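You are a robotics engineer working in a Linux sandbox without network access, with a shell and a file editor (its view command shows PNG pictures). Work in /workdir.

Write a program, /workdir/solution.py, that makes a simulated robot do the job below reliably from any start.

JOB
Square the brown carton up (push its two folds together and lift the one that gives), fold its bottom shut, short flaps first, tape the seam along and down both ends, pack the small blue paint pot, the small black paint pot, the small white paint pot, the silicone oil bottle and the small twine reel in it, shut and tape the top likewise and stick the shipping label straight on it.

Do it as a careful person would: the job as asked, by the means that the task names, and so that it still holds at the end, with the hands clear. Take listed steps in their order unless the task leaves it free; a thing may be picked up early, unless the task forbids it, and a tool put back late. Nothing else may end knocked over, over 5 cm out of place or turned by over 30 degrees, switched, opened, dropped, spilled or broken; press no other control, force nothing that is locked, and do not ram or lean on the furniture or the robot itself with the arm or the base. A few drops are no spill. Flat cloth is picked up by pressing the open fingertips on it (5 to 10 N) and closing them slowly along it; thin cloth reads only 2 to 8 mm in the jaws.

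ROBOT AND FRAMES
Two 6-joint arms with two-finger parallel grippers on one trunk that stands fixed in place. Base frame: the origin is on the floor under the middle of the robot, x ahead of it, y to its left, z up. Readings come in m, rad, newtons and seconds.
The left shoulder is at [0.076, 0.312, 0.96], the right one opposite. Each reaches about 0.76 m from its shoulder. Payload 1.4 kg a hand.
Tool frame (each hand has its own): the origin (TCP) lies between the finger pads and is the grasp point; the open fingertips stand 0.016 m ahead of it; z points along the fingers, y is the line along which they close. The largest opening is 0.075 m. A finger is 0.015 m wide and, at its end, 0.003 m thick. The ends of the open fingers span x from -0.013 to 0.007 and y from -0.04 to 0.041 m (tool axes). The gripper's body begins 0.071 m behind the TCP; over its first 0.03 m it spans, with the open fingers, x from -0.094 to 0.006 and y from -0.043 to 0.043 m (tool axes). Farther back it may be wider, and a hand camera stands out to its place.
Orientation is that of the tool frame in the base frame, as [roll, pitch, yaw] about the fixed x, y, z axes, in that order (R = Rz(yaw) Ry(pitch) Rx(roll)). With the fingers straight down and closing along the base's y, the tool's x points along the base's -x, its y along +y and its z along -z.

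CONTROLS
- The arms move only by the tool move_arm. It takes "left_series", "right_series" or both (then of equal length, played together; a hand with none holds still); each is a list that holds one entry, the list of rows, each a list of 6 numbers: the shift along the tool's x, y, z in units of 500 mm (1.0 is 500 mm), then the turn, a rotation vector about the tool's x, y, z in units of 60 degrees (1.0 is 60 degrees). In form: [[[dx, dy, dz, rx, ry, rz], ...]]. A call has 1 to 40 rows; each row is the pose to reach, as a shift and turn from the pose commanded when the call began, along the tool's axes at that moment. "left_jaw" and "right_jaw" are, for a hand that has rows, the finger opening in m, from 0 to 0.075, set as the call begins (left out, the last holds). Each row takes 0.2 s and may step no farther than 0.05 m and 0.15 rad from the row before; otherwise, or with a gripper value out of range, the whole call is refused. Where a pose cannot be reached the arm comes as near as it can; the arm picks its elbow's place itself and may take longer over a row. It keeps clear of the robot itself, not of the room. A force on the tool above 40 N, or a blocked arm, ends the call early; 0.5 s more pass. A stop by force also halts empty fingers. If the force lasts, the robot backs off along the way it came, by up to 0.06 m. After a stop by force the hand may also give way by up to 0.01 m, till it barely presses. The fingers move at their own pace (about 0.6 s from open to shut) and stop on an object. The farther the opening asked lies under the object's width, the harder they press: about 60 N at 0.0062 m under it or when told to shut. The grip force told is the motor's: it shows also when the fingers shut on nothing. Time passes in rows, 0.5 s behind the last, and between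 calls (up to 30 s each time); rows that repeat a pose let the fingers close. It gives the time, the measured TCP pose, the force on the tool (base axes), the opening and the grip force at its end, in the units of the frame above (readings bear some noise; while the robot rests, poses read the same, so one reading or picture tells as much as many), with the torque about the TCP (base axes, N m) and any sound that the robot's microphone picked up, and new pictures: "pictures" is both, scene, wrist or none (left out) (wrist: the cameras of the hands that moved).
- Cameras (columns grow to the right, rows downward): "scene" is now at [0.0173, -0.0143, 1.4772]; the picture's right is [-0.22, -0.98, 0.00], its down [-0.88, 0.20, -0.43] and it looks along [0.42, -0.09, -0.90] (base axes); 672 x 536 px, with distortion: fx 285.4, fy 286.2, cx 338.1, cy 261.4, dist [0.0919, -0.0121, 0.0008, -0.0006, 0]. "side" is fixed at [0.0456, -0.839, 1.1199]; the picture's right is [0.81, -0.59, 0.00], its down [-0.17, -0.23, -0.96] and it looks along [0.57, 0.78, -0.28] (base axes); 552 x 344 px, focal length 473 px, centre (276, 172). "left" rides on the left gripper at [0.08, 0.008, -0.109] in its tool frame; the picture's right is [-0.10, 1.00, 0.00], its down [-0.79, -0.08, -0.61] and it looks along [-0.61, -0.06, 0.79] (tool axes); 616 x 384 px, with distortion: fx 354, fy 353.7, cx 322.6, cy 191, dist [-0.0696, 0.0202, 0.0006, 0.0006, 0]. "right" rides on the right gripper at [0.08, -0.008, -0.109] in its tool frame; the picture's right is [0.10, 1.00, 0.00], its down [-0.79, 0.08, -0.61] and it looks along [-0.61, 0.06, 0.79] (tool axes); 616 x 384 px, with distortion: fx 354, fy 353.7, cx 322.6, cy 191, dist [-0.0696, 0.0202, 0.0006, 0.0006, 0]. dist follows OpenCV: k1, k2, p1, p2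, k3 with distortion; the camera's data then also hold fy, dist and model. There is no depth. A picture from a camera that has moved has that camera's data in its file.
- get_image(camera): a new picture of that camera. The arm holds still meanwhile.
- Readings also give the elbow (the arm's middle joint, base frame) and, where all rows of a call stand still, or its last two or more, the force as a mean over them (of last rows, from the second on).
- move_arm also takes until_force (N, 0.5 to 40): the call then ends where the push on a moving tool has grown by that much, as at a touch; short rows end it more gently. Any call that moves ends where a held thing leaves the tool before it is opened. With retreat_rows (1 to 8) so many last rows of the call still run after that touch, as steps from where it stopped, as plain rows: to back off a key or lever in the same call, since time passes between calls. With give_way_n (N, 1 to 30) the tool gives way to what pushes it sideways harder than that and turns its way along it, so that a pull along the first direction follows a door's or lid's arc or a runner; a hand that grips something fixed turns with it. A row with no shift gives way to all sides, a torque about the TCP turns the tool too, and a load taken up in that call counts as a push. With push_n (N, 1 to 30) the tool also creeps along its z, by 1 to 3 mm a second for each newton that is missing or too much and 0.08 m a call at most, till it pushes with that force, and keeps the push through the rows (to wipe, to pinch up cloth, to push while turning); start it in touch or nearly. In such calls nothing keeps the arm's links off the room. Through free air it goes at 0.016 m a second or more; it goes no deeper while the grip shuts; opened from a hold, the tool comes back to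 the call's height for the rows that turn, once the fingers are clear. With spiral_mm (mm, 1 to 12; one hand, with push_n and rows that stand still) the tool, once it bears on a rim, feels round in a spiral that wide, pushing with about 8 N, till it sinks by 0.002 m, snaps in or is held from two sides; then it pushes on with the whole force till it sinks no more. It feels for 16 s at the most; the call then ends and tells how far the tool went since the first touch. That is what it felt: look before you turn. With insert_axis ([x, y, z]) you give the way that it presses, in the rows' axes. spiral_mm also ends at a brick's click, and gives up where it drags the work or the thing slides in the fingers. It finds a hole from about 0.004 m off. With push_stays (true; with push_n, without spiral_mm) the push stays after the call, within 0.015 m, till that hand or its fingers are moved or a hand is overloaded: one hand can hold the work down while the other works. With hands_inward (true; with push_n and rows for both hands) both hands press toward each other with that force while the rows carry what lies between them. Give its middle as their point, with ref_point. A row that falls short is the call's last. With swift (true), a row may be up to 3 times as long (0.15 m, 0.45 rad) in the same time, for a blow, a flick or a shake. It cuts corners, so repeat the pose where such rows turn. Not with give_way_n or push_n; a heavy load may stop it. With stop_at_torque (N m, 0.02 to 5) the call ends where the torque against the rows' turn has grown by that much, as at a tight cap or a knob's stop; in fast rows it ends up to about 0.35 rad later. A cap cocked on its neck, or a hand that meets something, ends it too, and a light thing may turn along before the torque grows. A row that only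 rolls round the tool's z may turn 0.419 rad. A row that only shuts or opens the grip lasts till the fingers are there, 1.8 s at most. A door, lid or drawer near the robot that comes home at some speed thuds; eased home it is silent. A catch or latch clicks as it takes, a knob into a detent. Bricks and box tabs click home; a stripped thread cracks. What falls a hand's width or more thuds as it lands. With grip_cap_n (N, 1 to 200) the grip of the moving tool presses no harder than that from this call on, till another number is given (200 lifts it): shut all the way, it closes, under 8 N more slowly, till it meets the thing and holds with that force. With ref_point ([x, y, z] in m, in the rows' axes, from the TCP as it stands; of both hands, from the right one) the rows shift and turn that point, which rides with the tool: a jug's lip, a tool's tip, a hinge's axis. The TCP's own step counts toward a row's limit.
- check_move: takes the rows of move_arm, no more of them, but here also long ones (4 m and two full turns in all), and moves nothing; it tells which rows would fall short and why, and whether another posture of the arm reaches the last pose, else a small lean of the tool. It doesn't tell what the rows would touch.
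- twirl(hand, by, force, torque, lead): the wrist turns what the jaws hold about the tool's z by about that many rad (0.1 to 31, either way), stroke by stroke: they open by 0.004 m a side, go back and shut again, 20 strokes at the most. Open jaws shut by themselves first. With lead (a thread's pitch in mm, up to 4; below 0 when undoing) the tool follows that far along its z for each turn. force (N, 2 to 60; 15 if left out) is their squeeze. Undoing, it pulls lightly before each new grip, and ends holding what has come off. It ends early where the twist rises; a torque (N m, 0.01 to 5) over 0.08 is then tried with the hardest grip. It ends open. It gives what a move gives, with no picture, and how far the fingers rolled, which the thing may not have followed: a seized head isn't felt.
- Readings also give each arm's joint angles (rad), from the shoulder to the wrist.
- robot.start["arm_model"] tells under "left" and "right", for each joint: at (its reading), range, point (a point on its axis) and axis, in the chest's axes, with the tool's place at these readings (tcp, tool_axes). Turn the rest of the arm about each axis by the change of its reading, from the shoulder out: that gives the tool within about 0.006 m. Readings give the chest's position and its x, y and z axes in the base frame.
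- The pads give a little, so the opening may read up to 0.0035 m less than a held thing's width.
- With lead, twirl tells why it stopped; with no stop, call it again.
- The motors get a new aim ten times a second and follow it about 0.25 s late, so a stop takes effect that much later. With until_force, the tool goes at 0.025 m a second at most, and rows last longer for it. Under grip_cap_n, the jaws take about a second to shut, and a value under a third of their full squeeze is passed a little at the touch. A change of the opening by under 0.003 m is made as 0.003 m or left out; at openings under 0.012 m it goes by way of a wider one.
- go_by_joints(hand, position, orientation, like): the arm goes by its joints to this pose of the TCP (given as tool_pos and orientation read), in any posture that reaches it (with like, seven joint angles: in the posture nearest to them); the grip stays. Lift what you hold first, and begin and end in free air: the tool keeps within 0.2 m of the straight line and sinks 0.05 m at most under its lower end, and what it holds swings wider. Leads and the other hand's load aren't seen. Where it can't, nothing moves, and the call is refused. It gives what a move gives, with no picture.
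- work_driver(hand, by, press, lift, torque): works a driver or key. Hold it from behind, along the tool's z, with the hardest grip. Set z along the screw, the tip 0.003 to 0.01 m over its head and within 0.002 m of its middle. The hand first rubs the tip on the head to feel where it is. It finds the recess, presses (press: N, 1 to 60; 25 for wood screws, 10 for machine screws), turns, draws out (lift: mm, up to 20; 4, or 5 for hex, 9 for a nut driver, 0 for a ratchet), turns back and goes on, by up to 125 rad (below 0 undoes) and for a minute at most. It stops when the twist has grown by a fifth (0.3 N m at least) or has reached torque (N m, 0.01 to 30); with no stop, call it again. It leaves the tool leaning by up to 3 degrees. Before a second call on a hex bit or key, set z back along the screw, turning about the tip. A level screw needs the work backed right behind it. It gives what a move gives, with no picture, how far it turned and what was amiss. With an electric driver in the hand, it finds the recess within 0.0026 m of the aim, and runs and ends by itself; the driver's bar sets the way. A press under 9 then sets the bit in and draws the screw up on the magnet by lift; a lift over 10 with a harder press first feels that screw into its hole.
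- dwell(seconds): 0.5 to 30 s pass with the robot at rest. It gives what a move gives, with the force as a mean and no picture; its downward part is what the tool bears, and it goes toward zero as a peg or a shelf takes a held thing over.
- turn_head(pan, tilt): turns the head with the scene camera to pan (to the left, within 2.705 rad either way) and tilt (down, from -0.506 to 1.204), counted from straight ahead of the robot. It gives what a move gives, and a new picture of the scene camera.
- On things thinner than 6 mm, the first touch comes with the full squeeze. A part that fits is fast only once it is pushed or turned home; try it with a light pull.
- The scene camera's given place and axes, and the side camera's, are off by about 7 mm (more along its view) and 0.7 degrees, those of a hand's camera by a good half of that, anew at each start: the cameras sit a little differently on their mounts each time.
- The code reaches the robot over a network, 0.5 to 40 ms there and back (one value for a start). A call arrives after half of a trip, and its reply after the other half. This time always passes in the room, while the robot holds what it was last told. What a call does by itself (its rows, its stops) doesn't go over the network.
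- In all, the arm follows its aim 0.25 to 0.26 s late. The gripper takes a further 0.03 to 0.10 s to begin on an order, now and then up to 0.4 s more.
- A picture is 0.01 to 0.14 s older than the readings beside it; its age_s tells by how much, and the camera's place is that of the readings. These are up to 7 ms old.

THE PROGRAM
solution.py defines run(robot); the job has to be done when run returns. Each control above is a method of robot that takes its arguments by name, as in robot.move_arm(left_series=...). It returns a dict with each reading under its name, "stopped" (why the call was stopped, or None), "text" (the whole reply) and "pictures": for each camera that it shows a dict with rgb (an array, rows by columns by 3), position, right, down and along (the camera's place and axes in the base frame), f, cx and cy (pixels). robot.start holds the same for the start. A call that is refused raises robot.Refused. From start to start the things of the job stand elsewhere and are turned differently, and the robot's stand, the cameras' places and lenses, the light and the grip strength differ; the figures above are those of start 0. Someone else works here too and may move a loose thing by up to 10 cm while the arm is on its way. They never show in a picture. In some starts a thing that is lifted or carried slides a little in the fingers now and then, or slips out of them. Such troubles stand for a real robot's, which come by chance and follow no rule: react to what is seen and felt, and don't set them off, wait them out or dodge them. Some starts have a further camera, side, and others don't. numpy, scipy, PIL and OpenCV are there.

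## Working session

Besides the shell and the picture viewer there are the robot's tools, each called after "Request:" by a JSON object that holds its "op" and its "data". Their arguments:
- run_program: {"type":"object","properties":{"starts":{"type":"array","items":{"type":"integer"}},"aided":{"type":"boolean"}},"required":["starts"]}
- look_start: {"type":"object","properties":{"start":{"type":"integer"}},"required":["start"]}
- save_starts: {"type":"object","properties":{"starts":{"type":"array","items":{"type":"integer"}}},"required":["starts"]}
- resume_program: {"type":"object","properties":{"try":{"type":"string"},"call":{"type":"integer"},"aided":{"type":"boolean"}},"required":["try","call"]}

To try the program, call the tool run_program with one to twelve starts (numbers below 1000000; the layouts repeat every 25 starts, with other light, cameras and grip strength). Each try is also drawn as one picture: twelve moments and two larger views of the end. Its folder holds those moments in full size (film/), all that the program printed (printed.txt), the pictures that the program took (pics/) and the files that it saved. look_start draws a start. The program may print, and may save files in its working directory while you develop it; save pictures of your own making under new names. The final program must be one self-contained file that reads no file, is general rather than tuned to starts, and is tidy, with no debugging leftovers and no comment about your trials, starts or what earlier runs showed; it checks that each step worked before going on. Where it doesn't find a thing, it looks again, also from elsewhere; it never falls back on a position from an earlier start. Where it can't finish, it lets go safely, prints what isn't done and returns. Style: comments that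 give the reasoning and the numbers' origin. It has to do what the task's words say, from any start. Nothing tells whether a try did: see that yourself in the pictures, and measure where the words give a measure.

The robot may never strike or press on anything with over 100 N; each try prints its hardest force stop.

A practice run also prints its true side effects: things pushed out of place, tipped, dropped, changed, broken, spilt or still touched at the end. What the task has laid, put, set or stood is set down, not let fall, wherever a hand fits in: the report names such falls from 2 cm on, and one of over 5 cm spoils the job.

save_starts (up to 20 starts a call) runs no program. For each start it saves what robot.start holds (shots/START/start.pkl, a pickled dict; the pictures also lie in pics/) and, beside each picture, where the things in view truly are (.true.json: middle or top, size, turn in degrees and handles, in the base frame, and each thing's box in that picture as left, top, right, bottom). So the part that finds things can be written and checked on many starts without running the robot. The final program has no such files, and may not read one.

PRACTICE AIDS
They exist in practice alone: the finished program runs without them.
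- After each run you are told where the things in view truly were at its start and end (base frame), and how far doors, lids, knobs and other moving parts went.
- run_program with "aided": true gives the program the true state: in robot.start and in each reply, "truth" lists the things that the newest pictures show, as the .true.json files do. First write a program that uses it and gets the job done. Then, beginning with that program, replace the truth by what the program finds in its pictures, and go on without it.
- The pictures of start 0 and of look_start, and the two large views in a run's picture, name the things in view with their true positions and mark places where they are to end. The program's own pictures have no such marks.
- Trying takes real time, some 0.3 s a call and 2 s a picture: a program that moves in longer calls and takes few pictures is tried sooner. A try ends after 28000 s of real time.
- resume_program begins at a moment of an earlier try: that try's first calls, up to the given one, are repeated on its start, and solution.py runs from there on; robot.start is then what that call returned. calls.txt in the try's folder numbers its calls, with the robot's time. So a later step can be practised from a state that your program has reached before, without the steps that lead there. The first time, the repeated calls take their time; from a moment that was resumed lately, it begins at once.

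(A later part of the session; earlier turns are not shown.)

```bash
cd /workdir && cat src/p4_bench.py
```

```text
from p3_things import *  #dev

# ---------------------------------------------------------------------------------------------
# The job: what is known of the bench, and the tape gun's handling
# ---------------------------------------------------------------------------------------------

PARKED = {'left': frame([0.2, 0.58, 1.0], aim(50, 10)), 'right': frame([0.0, -0.66, 0.98], aim(-100, 10))}
# Before anything is found: all that lies on the bench is under 0.1 m high, but for a card that
# stands at its back.
LYING_THINGS = block(on_table(0.6, 0), 0.8, 1.8, 0.09)
BACK, BACK_HEIGHT = 0.68, 0.29

# Two grips on the gun's handle, in the gun's frame. The plain one reaches it as it is found, with
# more tilt the farther off that is. The working one is turned half round, so that the wrist can hold the gun nose down at the carton;
# it needs the gun to lie turned outward.
PLAIN_GRIPS = [frame([0.025, 0, -0.002], axes(Ry(-tilt) @ -UP, [-1, 0, 0])) for tilt in (0, 12, 24, 36)]
WORKING_GRIP = frame([0.048, 0, -0.005], axes(Ry(-15) @ -UP, [1, 0, 0]))
HANDLE = 0.014, 0.028  # what the opening reads on it
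FULL_GRIP = 200

STARTED, SPRUNG = 22, 50  # a flap that has been bent to 45 or 90 degrees springs back to these
FOLDED = 33  # from this angle on, a fingertip takes a long flap down without sliding the carton
BOTTOM_UP, UPRIGHT = 0.177, 0.101  # height of the upper creases, on open flaps and on the bottom
# Edges of the fingers from tip to root: the four of the shut pair, and the back of one open finger.
SHUT_EDGES = np.array([[(tip, side * 0.003, 0.016), (root, side * 0.018, -0.04)]
                       for tip, root in ((-0.012, -0.058), (0.006, 0.006)) for side in (-1, 1)])
OPEN_EDGE = np.array([[(-0.003, -0.0405, 0.016), (-0.003, -0.0595, -0.04)]])


class Standing:
    """The standing carton: its frame on the bench, its upper creases' height, its flaps' angles."""

    def __init__(self, pose, rim, square):
        self.pose, self.rim, self.square, self.flaps = pose, rim, square, OPEN.copy()

    def plates(self, pose, square, *flaps):
        return carton_plates(pose @ frame(UP * (self.rim - WALL / 2)), square, flaps,
                             OPEN if self.rim == BOTTOM_UP else SHUT)

    def model(self, pose, *shape):
        return card(self.plates(pose, *shape))

    def box(self):
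        above = FLAP * np.cos(np.radians(min(self.flaps.min(), 85)))
        skew = HALF_WIDTH * abs(np.cos(np.radians(self.square)))
        return block(self.pose, 2 * HALF_WIDTH + CARD, 2 * (HALF_LENGTH + skew) + CARD, self.rim + above)

    def in_view(self):
        """The flaps whose angles a picture can tell: the long ones hide the short ones once they lean."""
        return (NEAR, FAR) if self.flaps[[NEAR, FAR]].max() > 15 else (NEAR, FAR, LEFT, RIGHT)

    def outline(self, picture, side=None, angle=None):
        """The pixels that the carton covers, or would cover with one flap at another angle."""
        flaps = np.where(np.arange(4) == side, angle, self.flaps)
        return picture.draw([plate.corners() for plate in self.plates(self.pose, self.square, *flaps)]) > 0

    def raised_flaps(self, picture):
        """The flaps' angles, put right where card shows beyond the outline as a raised flap would."""
        flaps = self.flaps.copy()
        beyond = (cv2.dilate(self.outline(picture).astype(np.uint8), np.ones((5, 5))) == 0) & ~picture.hidden
        for side, angle in itertools.product(self.in_view(), (SPRUNG, STARTED, 0)):
            only = beyond & self.outline(picture, side, angle)
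            if angle < self.flaps[side] - 15 and only.sum() > 25 and picture.layer('card')[only].mean() > 0.75:
                flaps[side] = angle
        return flaps

    def point(self, x, y, z=0.0):
        """A point in the carton's axes, with z counted from the upper creases."""
        return app(self.pose, [x, y, self.rim + z])

    def aim(self, heading, tilt, roll=0.0):
        return self.pose[:3, :3] @ aim(heading, tilt, roll)

    def flap(self, side, angle=0.0):
        """A frame in the middle of a flap's crease: z along the flap, x out of its outer face."""
        return self.pose @ carton_wall(side, self.square) @ frame(UP * self.rim, Ry(-angle))

    def way_down(self, side, last):
        """Angles 8 degrees apart for a finger that folds a flap, from well outside of it."""
        return range(last, int(self.flaps[side]) - 16, -8)[::-1]

    def folding(self, side, angle, R, place, reach=0.056, edges=SHUT_EDGES):
        """The tool pose in which a finger holds a flap at this angle, at a place along its crease.

        At first the finger's slanting edge bears on the flap's free edge, which presses the carton
        down and keeps it from sliding. Once the flap lies along the finger, the tip takes over.
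        """
        flap, runs = self.flap(side, angle), edges[:, 1] - edges[:, 0]
        seen = runs @ R.T @ self.flap(side)[:3, :3]
        slants = np.degrees(np.arctan2(-seen[:, 0], seen[:, 2]))
        k = slants.argmax()
        if angle >= slants[k]:
            return touching(app(flap, [0, place, reach]), R, edges[k, 0])
        share = (FLAP - reach) / np.hypot(seen[k, 0], seen[k, 2])
        return touching(app(flap, [0, place + share * seen[k, 1], FLAP]), R, edges[k, 0] + share * runs[k])


class Workplace:
    """Keeps track of the things on the bench, and finds them again when they have moved."""

    def __init__(self, robot):
        self.rig = Rig(robot)
        self.left, self.right = self.rig.arms
        self.eye = Eye(self.rig)
        self.edge = None
        self.lying, self.square, self.far_flaps = None, 2.0, OPEN  # the carton while it does not stand
        self.carton = None
        self.gun = self.gun_home = self.gun_rest = self.grip = None
        self.feeder = None
        self.items = {}

    def feeder_box(self):
        return Box(self.feeder @ frame([0.015, 0, -LABEL_HEIGHT / 2]), [0.145, 0.12, LABEL_HEIGHT])

    def clutter(self, *without):
        """Boxes round all that is on the bench, but for the things named."""
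        if self.edge is None:
            return [LYING_THINGS, block(on_table(BACK + 0.2, -0.15), 0.4, 0.8, BACK_HEIGHT)]
        boxes = {'back': block(on_table(max(BACK, self.edge + 0.44) + 0.2, -0.15), 0.4, 0.8, BACK_HEIGHT),
                 'feeder': self.feeder_box()}
        if self.carton is not None:
            boxes['carton'] = self.carton.box()
        else:
            corners = np.concatenate([plate.corners() for plate in lying_plates(frame(), self.square, self.far_flaps)])
            low, high = corners.min(0), corners.max(0)
            boxes['carton'] = Box(self.lying @ frame((low + high) / 2), high - low)
        if self.grip is None:
            boxes['handle'] = Box(self.gun, [0.12, 0.022, 0.03])
            boxes['gun'] = Box(self.gun @ frame([0.16, 0.018, 0]), [0.17, 0.125, 2 * GUN_HEIGHT])
        for item, pose in self.items.items():
            boxes[item] = block(pose, item.width, item.width, item.height)
        return [box for name, box in boxes.items() if name not in without]

    def park(self, *arms):
        """Move hands out of the head camera's view."""
        for arm in arms or self.rig.arms:
            if apart(arm.pose, PARKED[arm.name]) > 0.06:
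                arm.travel(PARKED[arm.name], self.clutter())

    def find(self, what, model, middle, reach, turns=(0,), shape=(), slack=(), picture=None, free=None):
        """Search for a thing; if that fails, again with the free hands parked and the head turned."""
        def pictures():
            yield picture or self.eye.scene()
            self.park(*(self.rig.arms if free is None else free))
            for head in (HEAD, *OTHER_HEADS):
                yield self.eye.scene(head)

        sightings = []
        for each in pictures():
            seen = search(each, model, middle, reach, turns, shape, slack)
            check(what, seen, each, model)  #dev
            if seen.clear:
                return seen
            sightings += [seen] * seen.sure
        if not sightings:
            raise Trouble(f'the {what} is not to be seen')
        return max(sightings, key=lambda seen: seen.share)

    def track(self, what, model, pose, turns=(0,), shape=(), slack=(), hand=None, picture=None, free=None):
        """Measure a thing where it was last, with a hand's camera if one is given, or else search."""
        near = self.eye.take(hand.name) if hand else picture or self.eye.scene()
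        seen = measure([near], model, pose, shape, slack)
        check(what, seen, near, model)  #dev
        if seen.clear:
            return seen
        # Someone else may have moved it by 0.1 m.
        return self.find(what, model, pose, (0.14, 0.14), turns, shape, slack, None if hand else near, free)

    def approach(self, locate, hover):
        """Bring the hands near a thing, and again if it has moved meanwhile or they had to leave."""
        pose = locate(False)
        for _ in range(3):
            hover()
            hands = [arm.pose for arm in self.rig.arms]
            before, pose = pose, locate(True)
            if apart(pose, before) < 0.012 and np.linalg.norm(turn_between(pose, before)) < 0.15:
                if any(apart(arm.pose, hand) > 0.02 for arm, hand in zip(self.rig.arms, hands)):
                    hover()
                return
        raise Trouble('it does not stay in its place')

    def lying_model(self, pose, square):
        return card(lying_plates(pose, square, self.far_flaps))

    def locate_lying(self, near=False):
        seen = self.track('carton', self.lying_model, self.lying, range(-30, 31, 10), [self.square],
                          [0.1 if self.square < 3 else 8])
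        self.lying, self.square = seen.pose, seen.shape[0]
        return self.lying

    def locate_carton(self, near=False, free=None):
        """With a hand near it, less of the carton is seen, so its shape is then taken as known."""
        carton, picture = self.carton, self.eye.scene()
        for _ in range(2):
            seen = self.track('carton', carton.model, carton.pose, range(-75, 91, 15), [carton.square, *carton.flaps],
                              [1] * 5 if near else [5, 6, 6, 6, 6], picture=picture, free=free)
            carton.pose, carton.square, carton.flaps, picture = seen.pose, seen.shape[0], seen.shape[1:], seen.pictures[0]
            expected, carton.flaps = carton.flaps, carton.raised_flaps(picture)
            if (carton.flaps == expected).all():
                break
            print('   OPEN', carton.flaps.round())  #dev
        return carton.pose

    def locate_item(self, item, hand=None, picture=None):
        seen = self.track(item.name, item.model, self.items[item], hand=hand, picture=picture)
        # Whether it stands on the mat or beside it makes 4 mm in its measured place.
        foot = ground(seen.pictures[0], *seen.pose[:2, 3])[0]
        if abs(foot[2, 3] - seen.pose[2, 3]) > MAT / 2:
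            foot[:3, 3] = measure(seen.pictures, item.model, foot).pose[:3, 3]
        self.items[item] = foot
        return foot

    def look_at_end(self):
        """A picture of the standing carton's right end and top, from the right hand's camera."""
        arm, carton = self.right, self.carton
        # The camera sees this place, in tool axes, from 0.3 m and just clear of the fingertips.
        in_view = np.array([-0.05, 0, 0.16])
        poses = [touching(carton.point(0, -HALF_LENGTH, -0.03), carton.aim(heading, tilt), in_view)
                 for heading in (80, 70, 60, 50) for tilt in (38, 30, 22)]
        arm.travel(arm.choose(poses, lambda pose: [pose], self.clutter())[0], self.clutter(), 0.075)
        picture = self.eye.take('right')
        self.park(arm)
        return picture

    def tape_on_end(self, picture):
        """Places (x, z from the bench) in a 4 mm grid on the right end wall that show tape."""
        grid = cuboid(np.arange(-0.1, 0.1, 0.004), [-HALF_LENGTH - CARD / 2], np.arange(0, self.carton.rim - 0.004, 0.004))
        taped = grid[picture.at(picture.layer('tape'), picture.project(app(self.carton.pose, grid))) > 0.5]
        keep(picture, self.carton.model(self.carton.pose, 90, *self.carton.flaps), 'end'); print('   end', len(taped), *((taped.min(0), taped.max(0), np.median(taped, axis=0)) if len(taped) else ()))  #dev
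        return taped[:, ::2]

    def see_flaps(self):
        """From above, a half-raised long flap hides in the carton's outline; from the end it shows."""
        carton = self.carton
        self.locate_carton()
        pictures = [self.eye.scene(), self.look_at_end()]

        def agreement(side, angle):
            # Of angles that the pictures cannot tell apart, the one that was expected wins.
            return sum((picture.layer('card') - 0.5)[carton.outline(picture, side, angle) & ~picture.hidden].sum()
                       for picture in pictures) - abs(angle - carton.flaps[side])

        for side in 2 * carton.in_view():
            carton.flaps[side] = max([carton.flaps[side], *range(0, 91, 6)], key=lambda angle: agreement(side, angle))
        print('   flaps', carton.flaps.round(), flaps()); [keep(p, carton.model(carton.pose, carton.square, *carton.flaps), 'flaps') for p in pictures]  #dev

    def see_which_way_up(self):
        """With its bottom taped it has one outline whichever way up it is; the tape on its end tells."""
        if self.carton is None:
            self.carton = Standing(self.lying @ frame([-FLAP / 2, 0, 0]), UPRIGHT, 90.0)
        self.carton = Standing(self.carton.pose, BOTTOM_UP, 90.0)
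        self.carton.flaps = SHUT.copy()
        self.park()
        pose = self.find('carton', self.carton.model, self.carton.pose, (0.15, 0.15), range(-30, 31, 15),
                         [90, *SHUT], [3] * 5).pose
        self.carton.pose = pose
        taped = self.tape_on_end(self.look_at_end())
        if len(taped) < 30:
            raise Trouble("no tape is seen on the carton's end")
        x, z = np.median(taped, axis=0)
        if z < 0.05:
            self.carton = Standing(pose, UPRIGHT, 90.0)
        elif z < 0.11 and x > 0:
            self.carton, self.lying, self.square = None, pose @ frame([FLAP / 2, 0, 0]), 90.0
        elif z < 0.11:
            raise Trouble('the carton lies with its opening away from the hands')

    def see_open_carton(self):
        """While all its flaps are open it may lie, flat or squared to any degree, or stand."""
        picture, standing = self.eye.scene(), Standing(self.lying, BOTTOM_UP, 85.0)
        lying = max((search(picture, self.lying_model, self.lying, (0.14, 0.14), range(-30, 31, 15), [square], [8])
                     for square in (2, 25, 50, 75, 100)), key=lambda seen: seen.merit)
        upright = search(picture, standing.model, self.lying @ frame([0.05, 0, 0]),
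                         (0.16, 0.14), range(-30, 31, 15), [85, *OPEN], [8] * 5)
        check('carton', lying, picture, self.lying_model); print('   upright', round(upright.merit, 2), round(lying.merit, 2))  #dev
        if not (lying.sure or upright.sure):
            raise Trouble('the carton is not to be seen')
        if upright.merit > lying.merit:
            self.carton, standing.pose, standing.square = standing, upright.pose, upright.shape[0]
        else:
            self.lying, self.square = lying.pose, max(lying.shape[0], 2)

    def survey(self):
        """Calibrate on the flat carton, then find everything else."""
        self.park()
        flat = self.find('flat carton', flat_carton, on_table(0.45, -0.18), (0.2, 0.2), range(-40, 41, 10)).pose
        scenes, views = [self.eye.scene()], []
        flat = measure(scenes, flat_carton, flat).pose
        for arm in self.rig.arms:
            outline = app(flat, RING * [0.14, 0.2, 0] + [0, -HALF_WIDTH, 0])
            for angles in self.eye.viewpoints(arm, outline, self.clutter()):
                arm.travel(arm.posture(angles).tools[0], self.clutter(), jaw=0)
                picture = self.eye.take(arm.name)
                views.append((arm, arm.angles, picture))
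            self.park(arm)
        scenes.append(self.eye.scene())
        again = measure(scenes[1:], flat_carton, flat)
        if not again.sure or apart(again.pose, flat) > 0.003:
            raise Trouble('the carton was moved during the calibration')
        self.lying = self.eye.calibrate(flat, scenes, views)
        picture = self.eye.scene()
        self.gun = self.gun_home = self.find('tape gun', gun, frame([0.44, -0.56, TABLE + GUN_HEIGHT]),
                                             (0.2, 0.24), range(-40, 41, 10), picture=picture).pose
        self.feeder = self.find('label', feeder, frame([0.6, 0.1, TABLE + LABEL_HEIGHT]), (0.2, 0.3),
                                range(-30, 31, 15), picture=picture).pose
        self.items = {item: self.find(item.name, item.model, frame([0.44, 0.12, TABLE + MAT]), (0.24, 0.32),
                                      picture=picture).pose for item in ITEMS}
        self.edge = bench_edge(picture)

    def take_gun(self, grip, free=None):
        arm = self.right

        def locate(near):
            self.gun = self.track('tape gun', gun, self.gun, range(-30, 31, 10), hand=near and arm, free=free).pose
            return self.gun

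        def hover():
            arm.travel(moved(self.gun @ grip, UP * 0.07), self.clutter(), jaw=0.06)

        self.approach(locate, hover)
        pose = self.gun @ grip
        arm.lead([moved(pose, UP * z) for z in (0.045, 0.025, 0.01, 0, 0)], step=0.012)
        if not HANDLE[0] < arm.grip(0, FULL_GRIP) < HANDLE[1]:
            raise Trouble("the fingers missed the gun's handle")
        self.hold_gun(grip)
        trace_gun('grip')  #dev
        arm.go(moved(pose, UP * 0.02), moved(pose, UP * 0.1), step=0.02)
        trace_gun('lifted')  #dev
        self.feel_gun()

    def hold_gun(self, grip):
        self.grip = grip
        self.right.load = Load(np.c_[app(inv(grip), GUN_BALLS[:, :3]), GUN_BALLS[:, 3]], GUN_WEIGHT,
                               app(inv(grip), GUN_MIDDLE))

    def feel_gun(self):
        if self.right.opening < HANDLE[0]:
            raise Trouble('the gun has slipped out of the fingers')

    def see_gun_in_hand(self):
        """Correct the grip by how the held gun is seen; it can slide and turn between the pads.

        The head sees the arm's own error too. Returns a grip that makes up for that, for use near here.
        """
        pictures = [self.eye.scene(), self.eye.take('right')]
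        tool, (head, hand) = self.right.pose, [picture.pose for picture in pictures]
        shifts = cuboid(*[np.arange(-0.012, 0.013, 0.003)] * 2, [0])

        def held(grip):
            return gun(tool @ inv(grip))

        grip = max((self.grip @ frame(R=Ry(droop)) for droop in range(-24, 25, 4)),
                   key=lambda grip: pictures[0].best_shift(held(grip), shifts)[1]
                   + pictures[1].best_shift(held(grip), ZERO[None])[1])
        shift = pictures[0].best_shift(held(grip), shifts)[0]
        pictures[0].pose = moved(head, -shift)
        # The pads' normal is the tool's y, so it slides along x and z and turns about y.
        x, _, share = fit(pictures, lambda x: held(grip @ twist(x[:6])),
                          [0.008, 0.001, 0.004, 0.015, 0.06, 0.015, 0.004, 0.004, 0.004],
                          (0.016, 0.01, 0.006, 0.004), lambda x: [moved(head, -shift - x[6:]), hand])
        print('   droop', np.degrees(turn_between(self.grip, grip)).round(), 'arm', ((shift + x[6:]) * 1000).round()); check_held(x[:6], share, pictures, tool @ inv(grip @ twist(x[:6])), tool @ inv(self.grip))  #dev
        if share < 0.4:
            raise Trouble('the gun is not as expected in the hand')
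        self.hold_gun(grip @ twist(x[:6]))
        return self.grip @ inv(moved(tool, shift + x[6:])) @ tool

    def put_gun(self, place):
        arm, pose = self.right, place @ self.grip
        arm.travel(moved(pose, UP * 0.09), self.clutter())
        self.feel_gun()
        arm.lead([moved(pose, UP * 0.04), moved(pose, UP * 0.012)])
        # With the weight no longer allowed for, the soft arm lets the gun down on the bench.
        arm.load, self.grip, self.gun = Load(), None, place
        arm.go(pose, step=0.01)
        arm.grip(0.06)
        arm.go(moved(pose, UP * 0.09))

    def plain_grip(self, *places):
        return self.right.choose(PLAIN_GRIPS, lambda grip: [moved(place @ grip, UP * z) for place in places
                                                            for z in (0, 0.07)])[0]

    def rest_for_gun(self):
        """A bare place, as far to the right as can be, at which both grips reach the gun."""
        picture, grips = self.eye.scene(), (self.plain_grip(self.gun), WORKING_GRIP)
        bare = np.maximum(picture.layer('bench'), picture.draw([points for points, _ in gun(self.gun)]) > 0)
        head = np.r_[RING * 0.06 + ROLL, RING[::2] * 0.03 + ROLLER, RING[::2] * 0.03 + [0.19, -0.01, 0]]
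        places = [frame([x, y, TABLE + GUN_HEIGHT], Rz(yaw)) for x, y, yaw
                  in itertools.product(np.arange(0.22, 0.43, 0.02), np.arange(-0.77, -0.52, 0.02), range(0, 46, 5))]

        def cost(place):
            taken = 1 - picture.at(bare, picture.project(app(place, head - UP * GUN_HEIGHT))).mean()
            return 2 * taken + 0.7 * app(place, ROLL)[1]

        # The gun rests on its roll, which has to be well on the bench.
        return self.right.choose([place for place in places if app(place, ROLL)[0] > self.edge + 0.065],
                                 lambda place: [moved(place @ grip, UP * z) for grip in grips for z in (0, 0.07)],
                                 cost=cost)[0]
```

```bash
cd /workdir && sed -n 1,480p src/p5_job.py
```

```text
from p4_bench import *  #dev

# ---------------------------------------------------------------------------------------------
# The job's steps
# ---------------------------------------------------------------------------------------------

TRIES = 4
FLAT_FOLDS = HALF_LENGTH, -HALF_LENGTH - 2 * HALF_WIDTH  # y of the flat carton's two folds

ITEM_JAW, ITEM_GRIP = 0.07, 20  # that force carries the items and dents none
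# The right hand packs with its camera to the right and raised. In the carton's right half that
# stays above the right flap. For each item: x, y in the carton and the hand's lean from the wall.
PACKING_AIM = aim(0, 9, 180)
SLOTS = (0.044, -0.076, 14), (-0.044, -0.076, -14), (0.044, -0.01, 14), (-0.01, -0.041, 0), (-0.045, -0.006, -14)
LABEL_ASIDE = -0.022  # on the near half of the top, as the card on the bench shows it


class Roller:
    """Guides the gun's roller in the plane of the seam: y along it, z up from the upper creases.

    Tape sticks only under 3 N or more, and 8 N on a wall slide the held carton. The force readings are too
    rough for that, so the joints' springs are set for the force, with their friction allowed for.
    """
    TOP = CARD + ROLLER_RADIUS

    def __init__(self, arm, carton, grip):
        self.arm, self.carton, self.grip, self.part = arm, carton, grip, app(inv(grip), ROLLER)
        self.last, self.friction, self.steering = arm.angles, np.zeros(6), np.zeros(3)

    @staticmethod
    def pose(carton, y, z, lean=0.0):
        """The gun nose down with its roller at y, z."""
        return touching(carton.point(0, y, z), carton.pose[:3, :3] @ Rx(-lean) @ axes([-1, 0, 0], -UP), ROLLER)

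    @property
    def place(self):
        return app(inv(self.carton.pose), app(self.arm.pose, self.part)) - UP * self.carton.rim

    def move(self, y, z, push=ZERO):
        """One step toward y, z: with this push along it, and steered by the last miss across it."""
        arm, normal = self.arm, push / max(np.linalg.norm(push), 1e-9)
        # The gun leans more as it goes, as the wrist needs.
        pose = self.pose(self.carton, y, z, np.interp(y, [-0.11, -0.05, 0.04], [0, 2, 15])) @ self.grip
        angles = arm.solve(pose)[0]
        self.friction += (abs(angles - self.last) / 0.008).clip(0, 1) * (np.sign(angles - self.last) * FRICTION
                                                                         - self.friction)
        self.last = angles
        self.steering -= 0.4 * normal * (normal @ self.steering)
        force = self.carton.pose[:3, :3] @ (push + self.steering)
        before = arm.rig.heard.count('rip')  #dev
        arm.rig.play({arm: [arm.target(pose, force, self.part, self.friction / SERVO)]}, 0.008)
        miss = self.place - [0, y, z]
        print(f'({normal[1] + normal[2]:.0f}', *(self.place * 1000).round().astype(int), end='r' * (arm.rig.heard.count('rip') - before) + ') ') if VERBOSE else 0  #dev
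        if np.abs(miss).max() > 0.045:
            raise Trouble('the roller has lost the carton')
        self.steering = (self.steering - 80 * (miss - normal * (normal @ miss))).clip(-3, 3)

    def climb(self, z):
        """Set the tape on the right wall at z and roll up it on to the top. Returns y at the wall."""
        push = np.array([0, 6.0, 0])
        for share in (0.5, 1, 1):
            self.move(self.place[1], z, share * push)
            trace('push', self.carton.pose) if VERBOSE > 1 else 0  #dev
        wall = self.place[1]
        if abs(wall + HALF_LENGTH + ROLLER_RADIUS) > 0.025:
            raise Trouble('the roller does not meet the wall')
        while self.place[2] < -0.012 and z < 0.01:
            z += 0.01 if z < -0.025 else 0.005
            self.move(wall, z, push)
            wall += (self.place[1] - wall).clip(-0.004, 0.004) / 2
        # Pushed over the edge it would spring ahead by 10 mm for each newton, so it is lifted round.
        for ahead, z in ((0, z), (0, 0.012), (0.004, self.TOP + 0.01), (0.023, self.TOP + 0.012)):
            self.move(wall + ahead, z)
        for _ in range(4):
            # It bears safely once its axle is 10 mm in from the edge.
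            if self.place[1] < wall + ROLLER_RADIUS + 0.01:
                self.move(wall + 0.028, self.TOP + 0.012)
        for push in (4, 8):
            self.move(max(self.place[1], wall + 0.026), self.TOP, -push * UP)
        return wall

    def run(self, end):
        start = self.place[1]
        for y in np.linspace(start, end, 2 + int(abs(end - start) / 0.014))[1:]:
            if self.place[2] < 0:
                raise Trouble('the roller has run off the top')
            self.move(y, self.place[2], -8 * UP)


class Job(Workplace):
    def __init__(self, robot):
        super().__init__(robot)
        self.flat_goal = self.home = self.in_hand = self.taken_at = None
        self.turning = False  # while the carton is being turned over
        self.misses = 0  # how often the present step has gone wrong

    # ----- Squaring up -----

    def lean_at_fold(self, arm, flat):
        """How a hand best leans (heading, tilt, roll) with its fingertips at its fold, and the merit.

        The hands lean outward by about 45 degrees, so that the walls can rise between them, and
        they should face the folds as squarely as their reach allows.
        """
        boxes = self.clutter('carton')
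        if arm is self.left:
            y, best = FLAT_FOLDS[0] + 0.011, (-75, 42)
            leans = itertools.product(range(-90, -29, 10), range(30, 61, 6), (-90, 90))
            boxes.append(block(flat, WALL + 2 * FLAP, 2 * HALF_LENGTH, 2 * HALF_WIDTH))
        else:
            y, best = FLAT_FOLDS[1] - 0.017, (62, 45)
            leans = itertools.product((26, 35, 44, 53, 62, 75), (38, 45), (90, -90))
        return arm.choose(leans, lambda lean: [touching(app(flat, [0, y, z]), flat[:3, :3] @ aim(*lean))
                                               for z in (0, 0.04)], boxes, behind=0,
                          cost=lambda lean: abs(lean[0] - best[0]) / 600 + abs(lean[1] - best[1]) / 300)

    def make_room(self):
        """Lay the gun out of the way, and choose where the carton is squared and where it stands."""
        self.park()
        self.gun_rest = self.rest_for_gun()
        self.move_gun(self.gun_rest)

        def cost(flat):
            # The fingertips need bare bench at both folds; the items' mat goes up to 0.055 m beyond them.
            edge = min(app(flat, [0, y, 0])[0] for y in FLAT_FOLDS) - self.edge - 0.04
            mat = min(block(flat, WALL + 2 * FLAP, 2 * HALF_LENGTH, 1).distance(pose[:3, 3])
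                      for pose in self.items.values()) - 0.07
            # Standing the carton up is easiest from x = 0.49, y = -0.18; nearer, the trunk is in the way.
            return (np.interp(flat[0, 3], [0.4, 0.43, 0.49, 0.52], [0.25, 0.05, 0, 0.03]) - 20 * min(0, edge, mat)
                    + 0.2 * abs(flat[1, 3] + 0.18) + abs(yaw_of(flat)) / 600)

        places, least = itertools.product(np.arange(0.4, 0.53, 0.03), np.arange(-0.36, -0.17, 0.015),
                                          range(-20, 21, 10)), np.inf
        for flat in sorted((on_table(*place) for place in places if place[0] > self.edge + 0.08), key=cost):
            if cost(flat) < least:
                # The left hand counts more: it could knock an item over, the right one only nudge the gun.
                total = cost(flat) - 2 * self.lean_at_fold(self.left, flat)[1] - self.lean_at_fold(self.right, flat)[1]
                if total < least:
                    self.flat_goal, least = flat, total
        # Both hands reach all of the carton at y = -0.225. To turn, it needs a circle of 0.132 m beside the mat.
        y = min(-0.225, *(pose[1, 3] - 0.19 for pose in self.items.values()))
        # Farther to the right it has to stand nearer, for the left hand's reach.
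        self.home = on_table(max(np.interp(y, [-0.29, -0.225], [0.41, 0.455]), self.edge + 0.092), y, 4)
        while self.feeder_box().distance(self.home[:3, 3] + [0.02, 0, 0.03]) < 0.15:
            self.home[1, 3] -= 0.005
        if VERBOSE: print('  rest', self.gun_rest[:2, 3].round(2), round(yaw_of(self.gun_rest)), 'flat', self.flat_goal[:2, 3], round(yaw_of(self.flat_goal)), *[(self.lean_at_fold(a, self.flat_goal)[0], np.round(a.chosen, 3)) for a in self.rig.arms], 'home', self.home[:2, 3].round(3))  #dev

    def move_gun(self, place):
        self.take_gun(self.plain_grip(self.gun, place))
        self.put_gun(place)
        self.park(self.right)
        self.gun = self.track('tape gun', gun, self.gun, range(-30, 31, 10)).pose
        if apart(self.gun, place) > 0.025 or abs(wrapped(yaw_of(self.gun) - yaw_of(place))) > 8:
            raise Trouble('the gun does not lie where it was put')

    def put_gun_back(self):
        self.move_gun(self.gun_home)

    def slide_flat(self):
        """Press the carton flat and slide it to its place; the open fingertips hold better than the bench."""
        arm, goal = self.right, self.flat_goal

        def fingers(flat, z, square=0.0):
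            top = Rx(-square) @ [0, -2 * HALF_WIDTH, 0] + [0, 2 * HALF_WIDTH - 0.08, z]
            return touching(app(flat, top), flat[:3, :3] @ aim(0, 15))

        for _ in range(4):
            self.locate_lying()
            if apart(self.lying, goal) < 0.015 and abs(yaw_of(inv(goal) @ self.lying)) < 7 and self.square < 3:
                return
            self.approach(self.locate_lying,
                          lambda: arm.travel(fingers(self.lying, 0.05, self.square), self.clutter(), jaw=0.075))
            start = self.lying
            arm.lead([fingers(start, 0.025, self.square)])
            arm.go(fingers(start, 0.007, self.square / 2), fingers(start, 0.007), push=-8 * UP, step=0.01)
            # The bench's friction takes about half of the push, and the carton turns less than the hand.
            push = 4 * (goal - start)[:3, 3] / max(apart(goal, start), 0.015) - 8 * UP
            end = fingers(goal, 0.007) @ frame(R=Rz(np.clip(yaw_of(inv(goal) @ start), -10, 10)))
            arm.go(blend(fingers(start, 0.007), end, 0.5), end, push=push, step=0.012)
            arm.lead([end], 4, push, step=0.012)
            arm.go(moved(arm.pose, UP * 0.06), step=0.015)
            # Its creases keep some of a bend that they have had.
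            self.lying, self.square = goal, max(self.square - 10, 2)
            self.park(arm)
        if apart(self.locate_lying(), goal) > 0.03 or abs(yaw_of(inv(goal) @ self.lying)) > 15:
            raise Trouble('the flat carton does not slide to its place')

    def push_folds(self):
        """Press the two folds together and lift the right one, which gives."""
        left, right = self.rig.arms
        (stop, merit), ((heading, tilt, roll), _) = (self.lean_at_fold(arm, self.lying) for arm in self.rig.arms)
        if VERBOSE: print('   leans', stop, round(merit, 2), np.round(left.chosen, 3), heading, tilt, roll, np.round(right.chosen, 3))  #dev
        if merit < -0.45:
            raise Trouble('the left hand has no room at its fold')

        def at_left(out, z):
            return touching(app(self.lying, [0, FLAT_FOLDS[0] + out, z]), self.lying[:3, :3] @ aim(*stop))

        def at_wall(angle, along, z=0.004):
            """The right fingertips that far along the right wall when it has risen by angle."""
            place = Rx(-angle) @ [0, -along, 0] + [0, -HALF_LENGTH, z]
            R = aim(heading, np.interp(angle, [40, 85, 135], [tilt, 35, 18]), roll)
            return touching(app(self.lying, place), self.lying[:3, :3] @ R)

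        def hover():
            left.travel(at_left(0.011, 0.045), self.clutter(), 0, 0.015)
            # The gap between the right fingertips takes the fold's edge.
            right.travel(at_wall(0, 0.172, 0.045), self.clutter(), 0.008, 0.015)

        self.approach(self.locate_lying, hover)
        self.rig.lead([(at_left(0.011, z), at_wall(0, 0.172, z)) for z in (0.025, 0.008, -0.002)])
        inward = self.lying[:3, 1]
        # The squeeze gives the friction that lifts the fold; as the wall rises it is eased off.
        for squeeze, angle in ((4, 0), (12, 0), (12, 12), (6, 20), (2, 40))[0 if self.square < 18 else 3:]:
            lift = inward * squeeze + UP * (1 if angle else -2)
            self.rig.play({left: [left.target(at_left(-0.001, 0.004), -inward * squeeze - 3 * UP)],
                           right: [right.target(at_wall(angle, 0.15 - angle / 13000), lift)]}, 0.012)
            trace(f'F{squeeze} a{angle}', self.lying)  #dev
        right.lead([at_wall(angle, 0.15) for angle in (55, 70, 85)], 5, step=0.012)
        trace('85', self.lying)  #dev
        # If it has only tilted up, the folds are still 0.365 m apart instead of 0.27 m.
        if np.linalg.norm(app(left.pose, TIP) - app(right.pose, TIP)) > 0.305:
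            right.go(*[at_wall(angle, 0.16) for angle in (55, 30, 5)], step=0.015)
            raise Trouble('the carton has tilted instead of opening')
        # The creases spring back by 45 degrees, so they are opened that much too far. There the
        # left hand is in the way; a press on the fold keeps the carton from sliding without it.
        right.go(at_wall(90, 0.157), push=2 * inward - 9 * UP, step=0.012)
        trace('top', self.lying)  #dev
        left.go(at_left(0.02, 0.05), at_left(0.06, 0.17), step=0.02)
        self.park(left)
        trace('free', self.lying)  #dev
        right.go(*[at_wall(angle, 0.157) for angle in (105, 120, 135)], push=-9 * UP, step=0.012)
        trace('over', self.lying)  #dev
        # On the way back 4 N balance the creases' spring, which would else shoot the carton aside.
        right.go(*[at_wall(angle, 0.157) for angle in (125, 110, 98)], push=-4 * UP, step=0.015)
        trace('back', self.lying)  #dev
        right.go(at_wall(90, 0.175), at_wall(88, 0.23), step=0.012)
        trace('off', self.lying)  #dev

    def square_up(self):
        if self.carton is not None or self.square > 68:
            return
        if self.square < 18:
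            self.slide_flat()
        self.push_folds()
        self.square = 80.0
        self.park()
        self.locate_lying()
        if self.square < 68:
            raise Trouble('the carton is not square')

    def set_up(self):
        self.square_up()
        if self.carton is None:
            self.stand_up()

    def stand_up(self):
        """Pinch the upper one of the near flaps and tip the lying carton over its far edge."""
        arm, hold = self.right, FLAP - 0.022  # from the flap's crease to the pinch
        taped = self.far_flaps.any()
        beyond = CARD if taped else FLAP
        goal = self.home @ frame([-HALF_WIDTH, 0, 0])
        goal[0, 3] = max(goal[0, 3], self.edge + 0.07)

        def pinch(slant, pulled, angle, tilt, raised=0.0):
            """For the carton pulled that far to its goal and tipped by angle, with the flap raised."""
            start = self.lying @ frame([WALL / 2 + beyond, -2 * HALF_WIDTH * np.cos(np.radians(self.square)), 0])
            edge = blend(start, goal, pulled)
            crease = edge @ frame(R=Ry(angle)) @ frame([-WALL - beyond, 0, 2 * HALF_WIDTH + 0.002], Ry(raised))
            return frame(app(crease, [-hold, 0, 0]), edge[:3, :3] @ aim(0, tilt, 90) @ Ry(slant))

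        def way_in(tilt, slant):
            # The lower finger comes down behind the flap's edge and then slips under it.
            pose, back = pinch(slant, 0, 0, tilt), self.lying[:3, :3] @ [-0.04, 0, 0]
            return [moved(pose, back + UP * 0.05), moved(pose, back), pose]

        def way_up(tilt, slant):
            # The far edge trails behind up to the angle at which the carton balances on it: 59 degrees,
            # or 38 with that end shut.
            stages = ((1, 24, 54), (1, 36, 44)) if taped else ((0.6, 36, 42), (1, 45, 24))
            return [pinch(slant, *stage, 12 if taped else 15) for stage in ((0.05, 18, min(tilt + 4, 68)), *stages)]

        def way_over(tilt, slant):
            return [pinch(slant, 1, angle, min(tilt, max(84 - angle, 24))) for angle in (48, 60, 75, 92)]

        # The hand may slant in the flap's plane, which keeps the wrist off the trunk.
        tilt, slant = arm.choose(itertools.product((70, 62, 54, 46), range(-30, 31, 10)),
                                 lambda lean: way_in(*lean) + way_up(*lean) + way_over(*lean), opening=0.06,
                                 cost=lambda lean: abs(lean[1]) / 500 - lean[0] / 400)[0]
        if VERBOSE: print('   tilt', tilt, slant, np.round(arm.chosen, 3))  #dev
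        self.approach(self.locate_lying, lambda: arm.travel(way_in(tilt, slant)[0], self.clutter(), 0.06, 0.015))
        arm.lead(way_in(tilt, slant), 4)
        # The flap has to line up with the fingers as they shut, or they press the carton flat.
        arm.go(pinch(slant, 0, 0, tilt, 78 - tilt), jaw=0.02, step=0.01)
        if not 0.001 < arm.grip(0, FULL_GRIP) < 0.006:
            raise Trouble('the fingers missed the flap')
        for pose in way_up(tilt, slant):
            arm.go(pose)
            trace('tip', goal)  #dev
        # Between loose fingers the edge bears on the bench again, and they steer the carton over it.
        arm.grip(0.02)
        arm.go(*way_over(tilt, slant), step=0.02)
        trace('up', goal)  #dev
        arm.grip(0.06)
        arm.go(moved(arm.pose, UP * 0.06), step=0.02)
        self.carton = Standing(goal @ frame([HALF_WIDTH, 0, 0]), UPRIGHT if taped else BOTTOM_UP, self.square)
        self.park()
        self.locate_carton()

    # ----- The flaps -----

    def hover_over(self, arm, pose_of, jaw=0.0):
        """Bring a hand over a pose on the carton."""
        self.approach(self.locate_carton, lambda: arm.travel(moved(pose_of(), UP * 0.035), self.clutter(), jaw, 0.015))

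    def spread_near_flap(self):
        """Turning over can leave it leaning in: 5 degrees are not to be seen, but stop the short flaps."""
        arm, carton = self.right, self.carton

        def pose(x, z=0.055):
            return touching(carton.point(x, -0.02, z), carton.aim(0, 10, -90))

        self.hover_over(arm, lambda: pose(0, 0.07))
        # That bends it out by 18 degrees, of which about half stay.
        arm.lead([pose(x) for x in (0, -0.05, -0.088, -0.088)], 4)
        trace('spread', carton.pose)  #dev
        arm.go(pose(-0.04), pose(-0.03, 0.12))
        carton.flaps[NEAR] = -5

    def pinch_flap(self, side):
        """Pinch an upright flap with slanting fingers, which bends it in by 45 degrees.

        A mere push would slide the carton. Returns the hand's pose for any angle of the flap.
        """
        arm, carton = self.right, self.carton

        def pinching(way, angle, hand=None):
            slant, roll, place = way
            return frame(app(carton.flap(side, angle), [0, place, FLAP - 0.015]),
                         carton.flap(side, hand or angle)[:3, :3] @ Rx(slant) @ aim(0, 0, roll))

        def poses(way):
            astride = pinching(way, carton.flaps[side] + 14, 45)
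            return [moved(astride, UP * 0.07), astride, pinching(way, 45), pinching(way, 75 if side == FAR else 45)]

        # The far flap is taken from the right, clear of the near flap and of the left hand.
        ways = (itertools.product((35, 40, 45, 50), [90], [-0.08]) if side == FAR else
                itertools.product(range(-40, 41, 10), (-90, 90), np.arange(-3, 4) * 0.01))
        plates = carton.plates(carton.pose, carton.square, *carton.flaps)
        way = arm.choose(ways, poses, [] if side == FAR else plates[:3 * side + 1] + plates[3 * side + 2:], 0.06,
                         cost=lambda way: -way[0] / 1000 if side == FAR else abs(way[0]) / 1000 + abs(way[2]) / 2)[0]
        if VERBOSE: print('   way', side, way, np.round(arm.chosen, 3))  #dev
        self.approach(self.locate_carton, lambda: arm.travel(poses(way)[0], self.clutter(), 0.07, 0.015))
        over, astride, bent, _ = poses(way)
        arm.lead([blend(over, astride, 0.6), astride], 4)
        for share, jaw in ((0.4, 0.04), (0.8, 0.02), (1, 0.004)):
            arm.lead([blend(astride, bent, share)], 4, jaw=jaw)
        trace(f'bent {arm.squeeze}', carton.pose)  #dev
        carton.flaps[side] = 45
        return lambda angle, hand=None: pinching(way, angle, hand)

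    def release_flap(self, side, pinching, rest):
        """Let a pinched flap spring back to its rest, and draw the fingers off it without a touch."""
        arm, loose = self.right, pinching(rest, 45)
        arm.go(pinching(45), step=0.012)
        arm.grip(0.03)
        arm.go(loose, jaw=0.03 + (45 - min(rest, 45)) * 0.0017, step=0.01)
        out = moved(loose, 0.05 * self.carton.flap(side, 40)[:3, 2])
        arm.go(out, moved(out, UP * 0.05), step=0.02)
        trace('left', self.carton.pose)  #dev
        self.carton.flaps[side] = rest

    def start_flap(self, side):
        """Bend a short flap in so far that it can be pressed down from above."""
        if self.carton.flaps[side] < 12:
            if side == LEFT and self.carton.rim == UPRIGHT or self.misses:
                self.spread_near_flap()
            self.release_flap(side, self.pinch_flap(side), STARTED)
            # On its way in between the long flaps it has pulled the carton halfway square.
            self.carton.square = (self.carton.square + 90) / 2

    def crease_flap(self, side):
        """Fold a short flap on down into the carton, so far that it springs back only to shut."""
        arm, carton, k = self.right, self.carton, 1 if side == LEFT else -1

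        def shape(angle):
            # On its way down between the long walls the flap pulls the carton square.
            return Standing(carton.pose, carton.rim, np.interp(angle, [10, 110], [carton.square, 88]))

        def pressing(angle):
            lean = np.interp(angle, [56, 110], [35, 0])
            R = shape(angle).flap(side)[:3, :3] @ Rz(-90 * k) @ Rx(lean * k) @ aim(0, 10)
            return shape(angle).folding(side, angle, R, 0.033 * k, edges=OPEN_EDGE * [1, k, 1])

        self.start_flap(side)
        angles = carton.way_down(side, 56)
        self.hover_over(arm, lambda: pressing(angles[0]), 0.075)
        arm.lead([moved(pressing(angles[0]), UP * 0.012), *map(pressing, angles)], 9)
        trace('56', carton.pose)  #dev
        if arm.pose[2, 3] > pressing(56)[2, 3] + 0.022:
            carton.flaps[side] = 0
            raise Trouble('a flap does not bend')
        arm.lead([pressing(angle) for angle in range(64, 129, 8)], 12)
        trace('128', carton.pose)  #dev
        # The other finger comes down outside the wall. 11 mm between them make 170 degrees.
        astride = touching(app(shape(128).flap(side), [-0.008, 0.033 * k, -0.036]), pressing(128)[:3, :3])
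        for share in (0.25, 0.5, 0.75, 1):
            arm.lead([blend(pressing(128), astride, share)], 12, jaw=0.075 - 0.05 * share)
        arm.grip(0.011)
        caught = arm.squeeze > 0.7  # the crease pushes back with 2 N
        trace(f'pinched {arm.squeeze}', carton.pose)  #dev
        arm.grip(0.04)
        arm.go(moved(arm.pose, UP * 0.02), jaw=0.06, step=0.01)
        arm.go(moved(arm.pose, UP * 0.12), step=0.02)
        trace('out', carton.pose)  #dev
        if not caught:
            raise Trouble('the flap has slipped past the fingers')
        carton.flaps[side], carton.square = 95, 88

    def fold(self, arm, side, poses_of):
        """Push a flap down through poses that lie 8 degrees apart, and hold it there."""
        carton, poses = self.carton, poses_of()
        arm.lead([moved(poses[0], UP * 0.012), *poses[:-7]], 10)
        trace('half', carton.pose)  #dev
        # Up to here the push is mostly sideways, and the carton may have slid by 15 mm.
        carton.flaps[side] = max(carton.flaps[side], 30)
        self.locate_carton(True, free=[])
        arm.lead(poses_of()[-7:], 12)
        trace('down', carton.pose)  #dev
        if app(arm.pose, TIP)[2] > carton.point(0, 0, 0.024)[2]:
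            raise Trouble('a flap does not go down')
        carton.flaps[side] = 90

    def hold_right_flap(self):
        """Over the packed things the right flap cannot be creased, so the right hand holds it shut."""
        carton = self.carton

        def poses():
            # At the end the hand swings round to the right, out of the near flap's way.
            first, last = frame(R=carton.aim(-40, 17, -120)), frame(R=carton.aim(35, 18, -55))
            return ([carton.folding(RIGHT, angle, first[:3, :3], 0.035) for angle in carton.way_down(RIGHT, 88)]
                    + [touching(app(carton.flap(RIGHT, angle), [0, 0.035, 0.056]), blend(first, last, share)[:3, :3])
                       for angle, share in ((92, 0.5), (96, 1))])

        self.start_flap(RIGHT)
        self.hover_over(self.right, lambda: poses()[0])
        self.fold(self.right, RIGHT, poses)

    def fold_near_flap(self):
        """The left hand folds it, while the right one holds the right flap shut or the far one still."""
        left, right, carton = self.left, self.right, self.carton

        def poses():
            return [carton.folding(NEAR, angle, carton.aim(-80, 52, -90), -0.045)
                    for angle in (*carton.way_down(NEAR, 88), 92, 92)]

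        holding, pinching = carton.rim == UPRIGHT and carton.flaps[NEAR] < 25, None
        if holding:
            carton.flaps[RIGHT] = min(carton.flaps[RIGHT], SPRUNG)
            self.hold_right_flap()
        elif carton.flaps[FAR] < FOLDED:
            pinching = self.pinch_flap(FAR)
        self.locate_carton(True, free=[left])
        way = poses()
        left.travel(moved(way[0], UP * 0.035), self.clutter(), 0, 0.015)
        self.fold(left, NEAR, poses)
        left.go(way[-6], moved(way[-9], UP * 0.06), step=0.02)
        carton.flaps[NEAR] = SPRUNG
        self.park(left)
        if pinching:
            self.locate_carton(True, free=[left])
            self.fold_far_flap(pinching)
        elif holding:
            right.go(moved(right.pose, [0, -0.02, 0.12]))

    def fold_far_flap(self, pinching=None):
        pinching = pinching or self.pinch_flap(FAR)
        # At 80 degrees the lower finger meets the short flap.
        self.right.lead([pinching(angle) for angle in (56, 68, 80, 80)], 6, step=0.012)
        trace('far', self.carton.pose)  #dev
```

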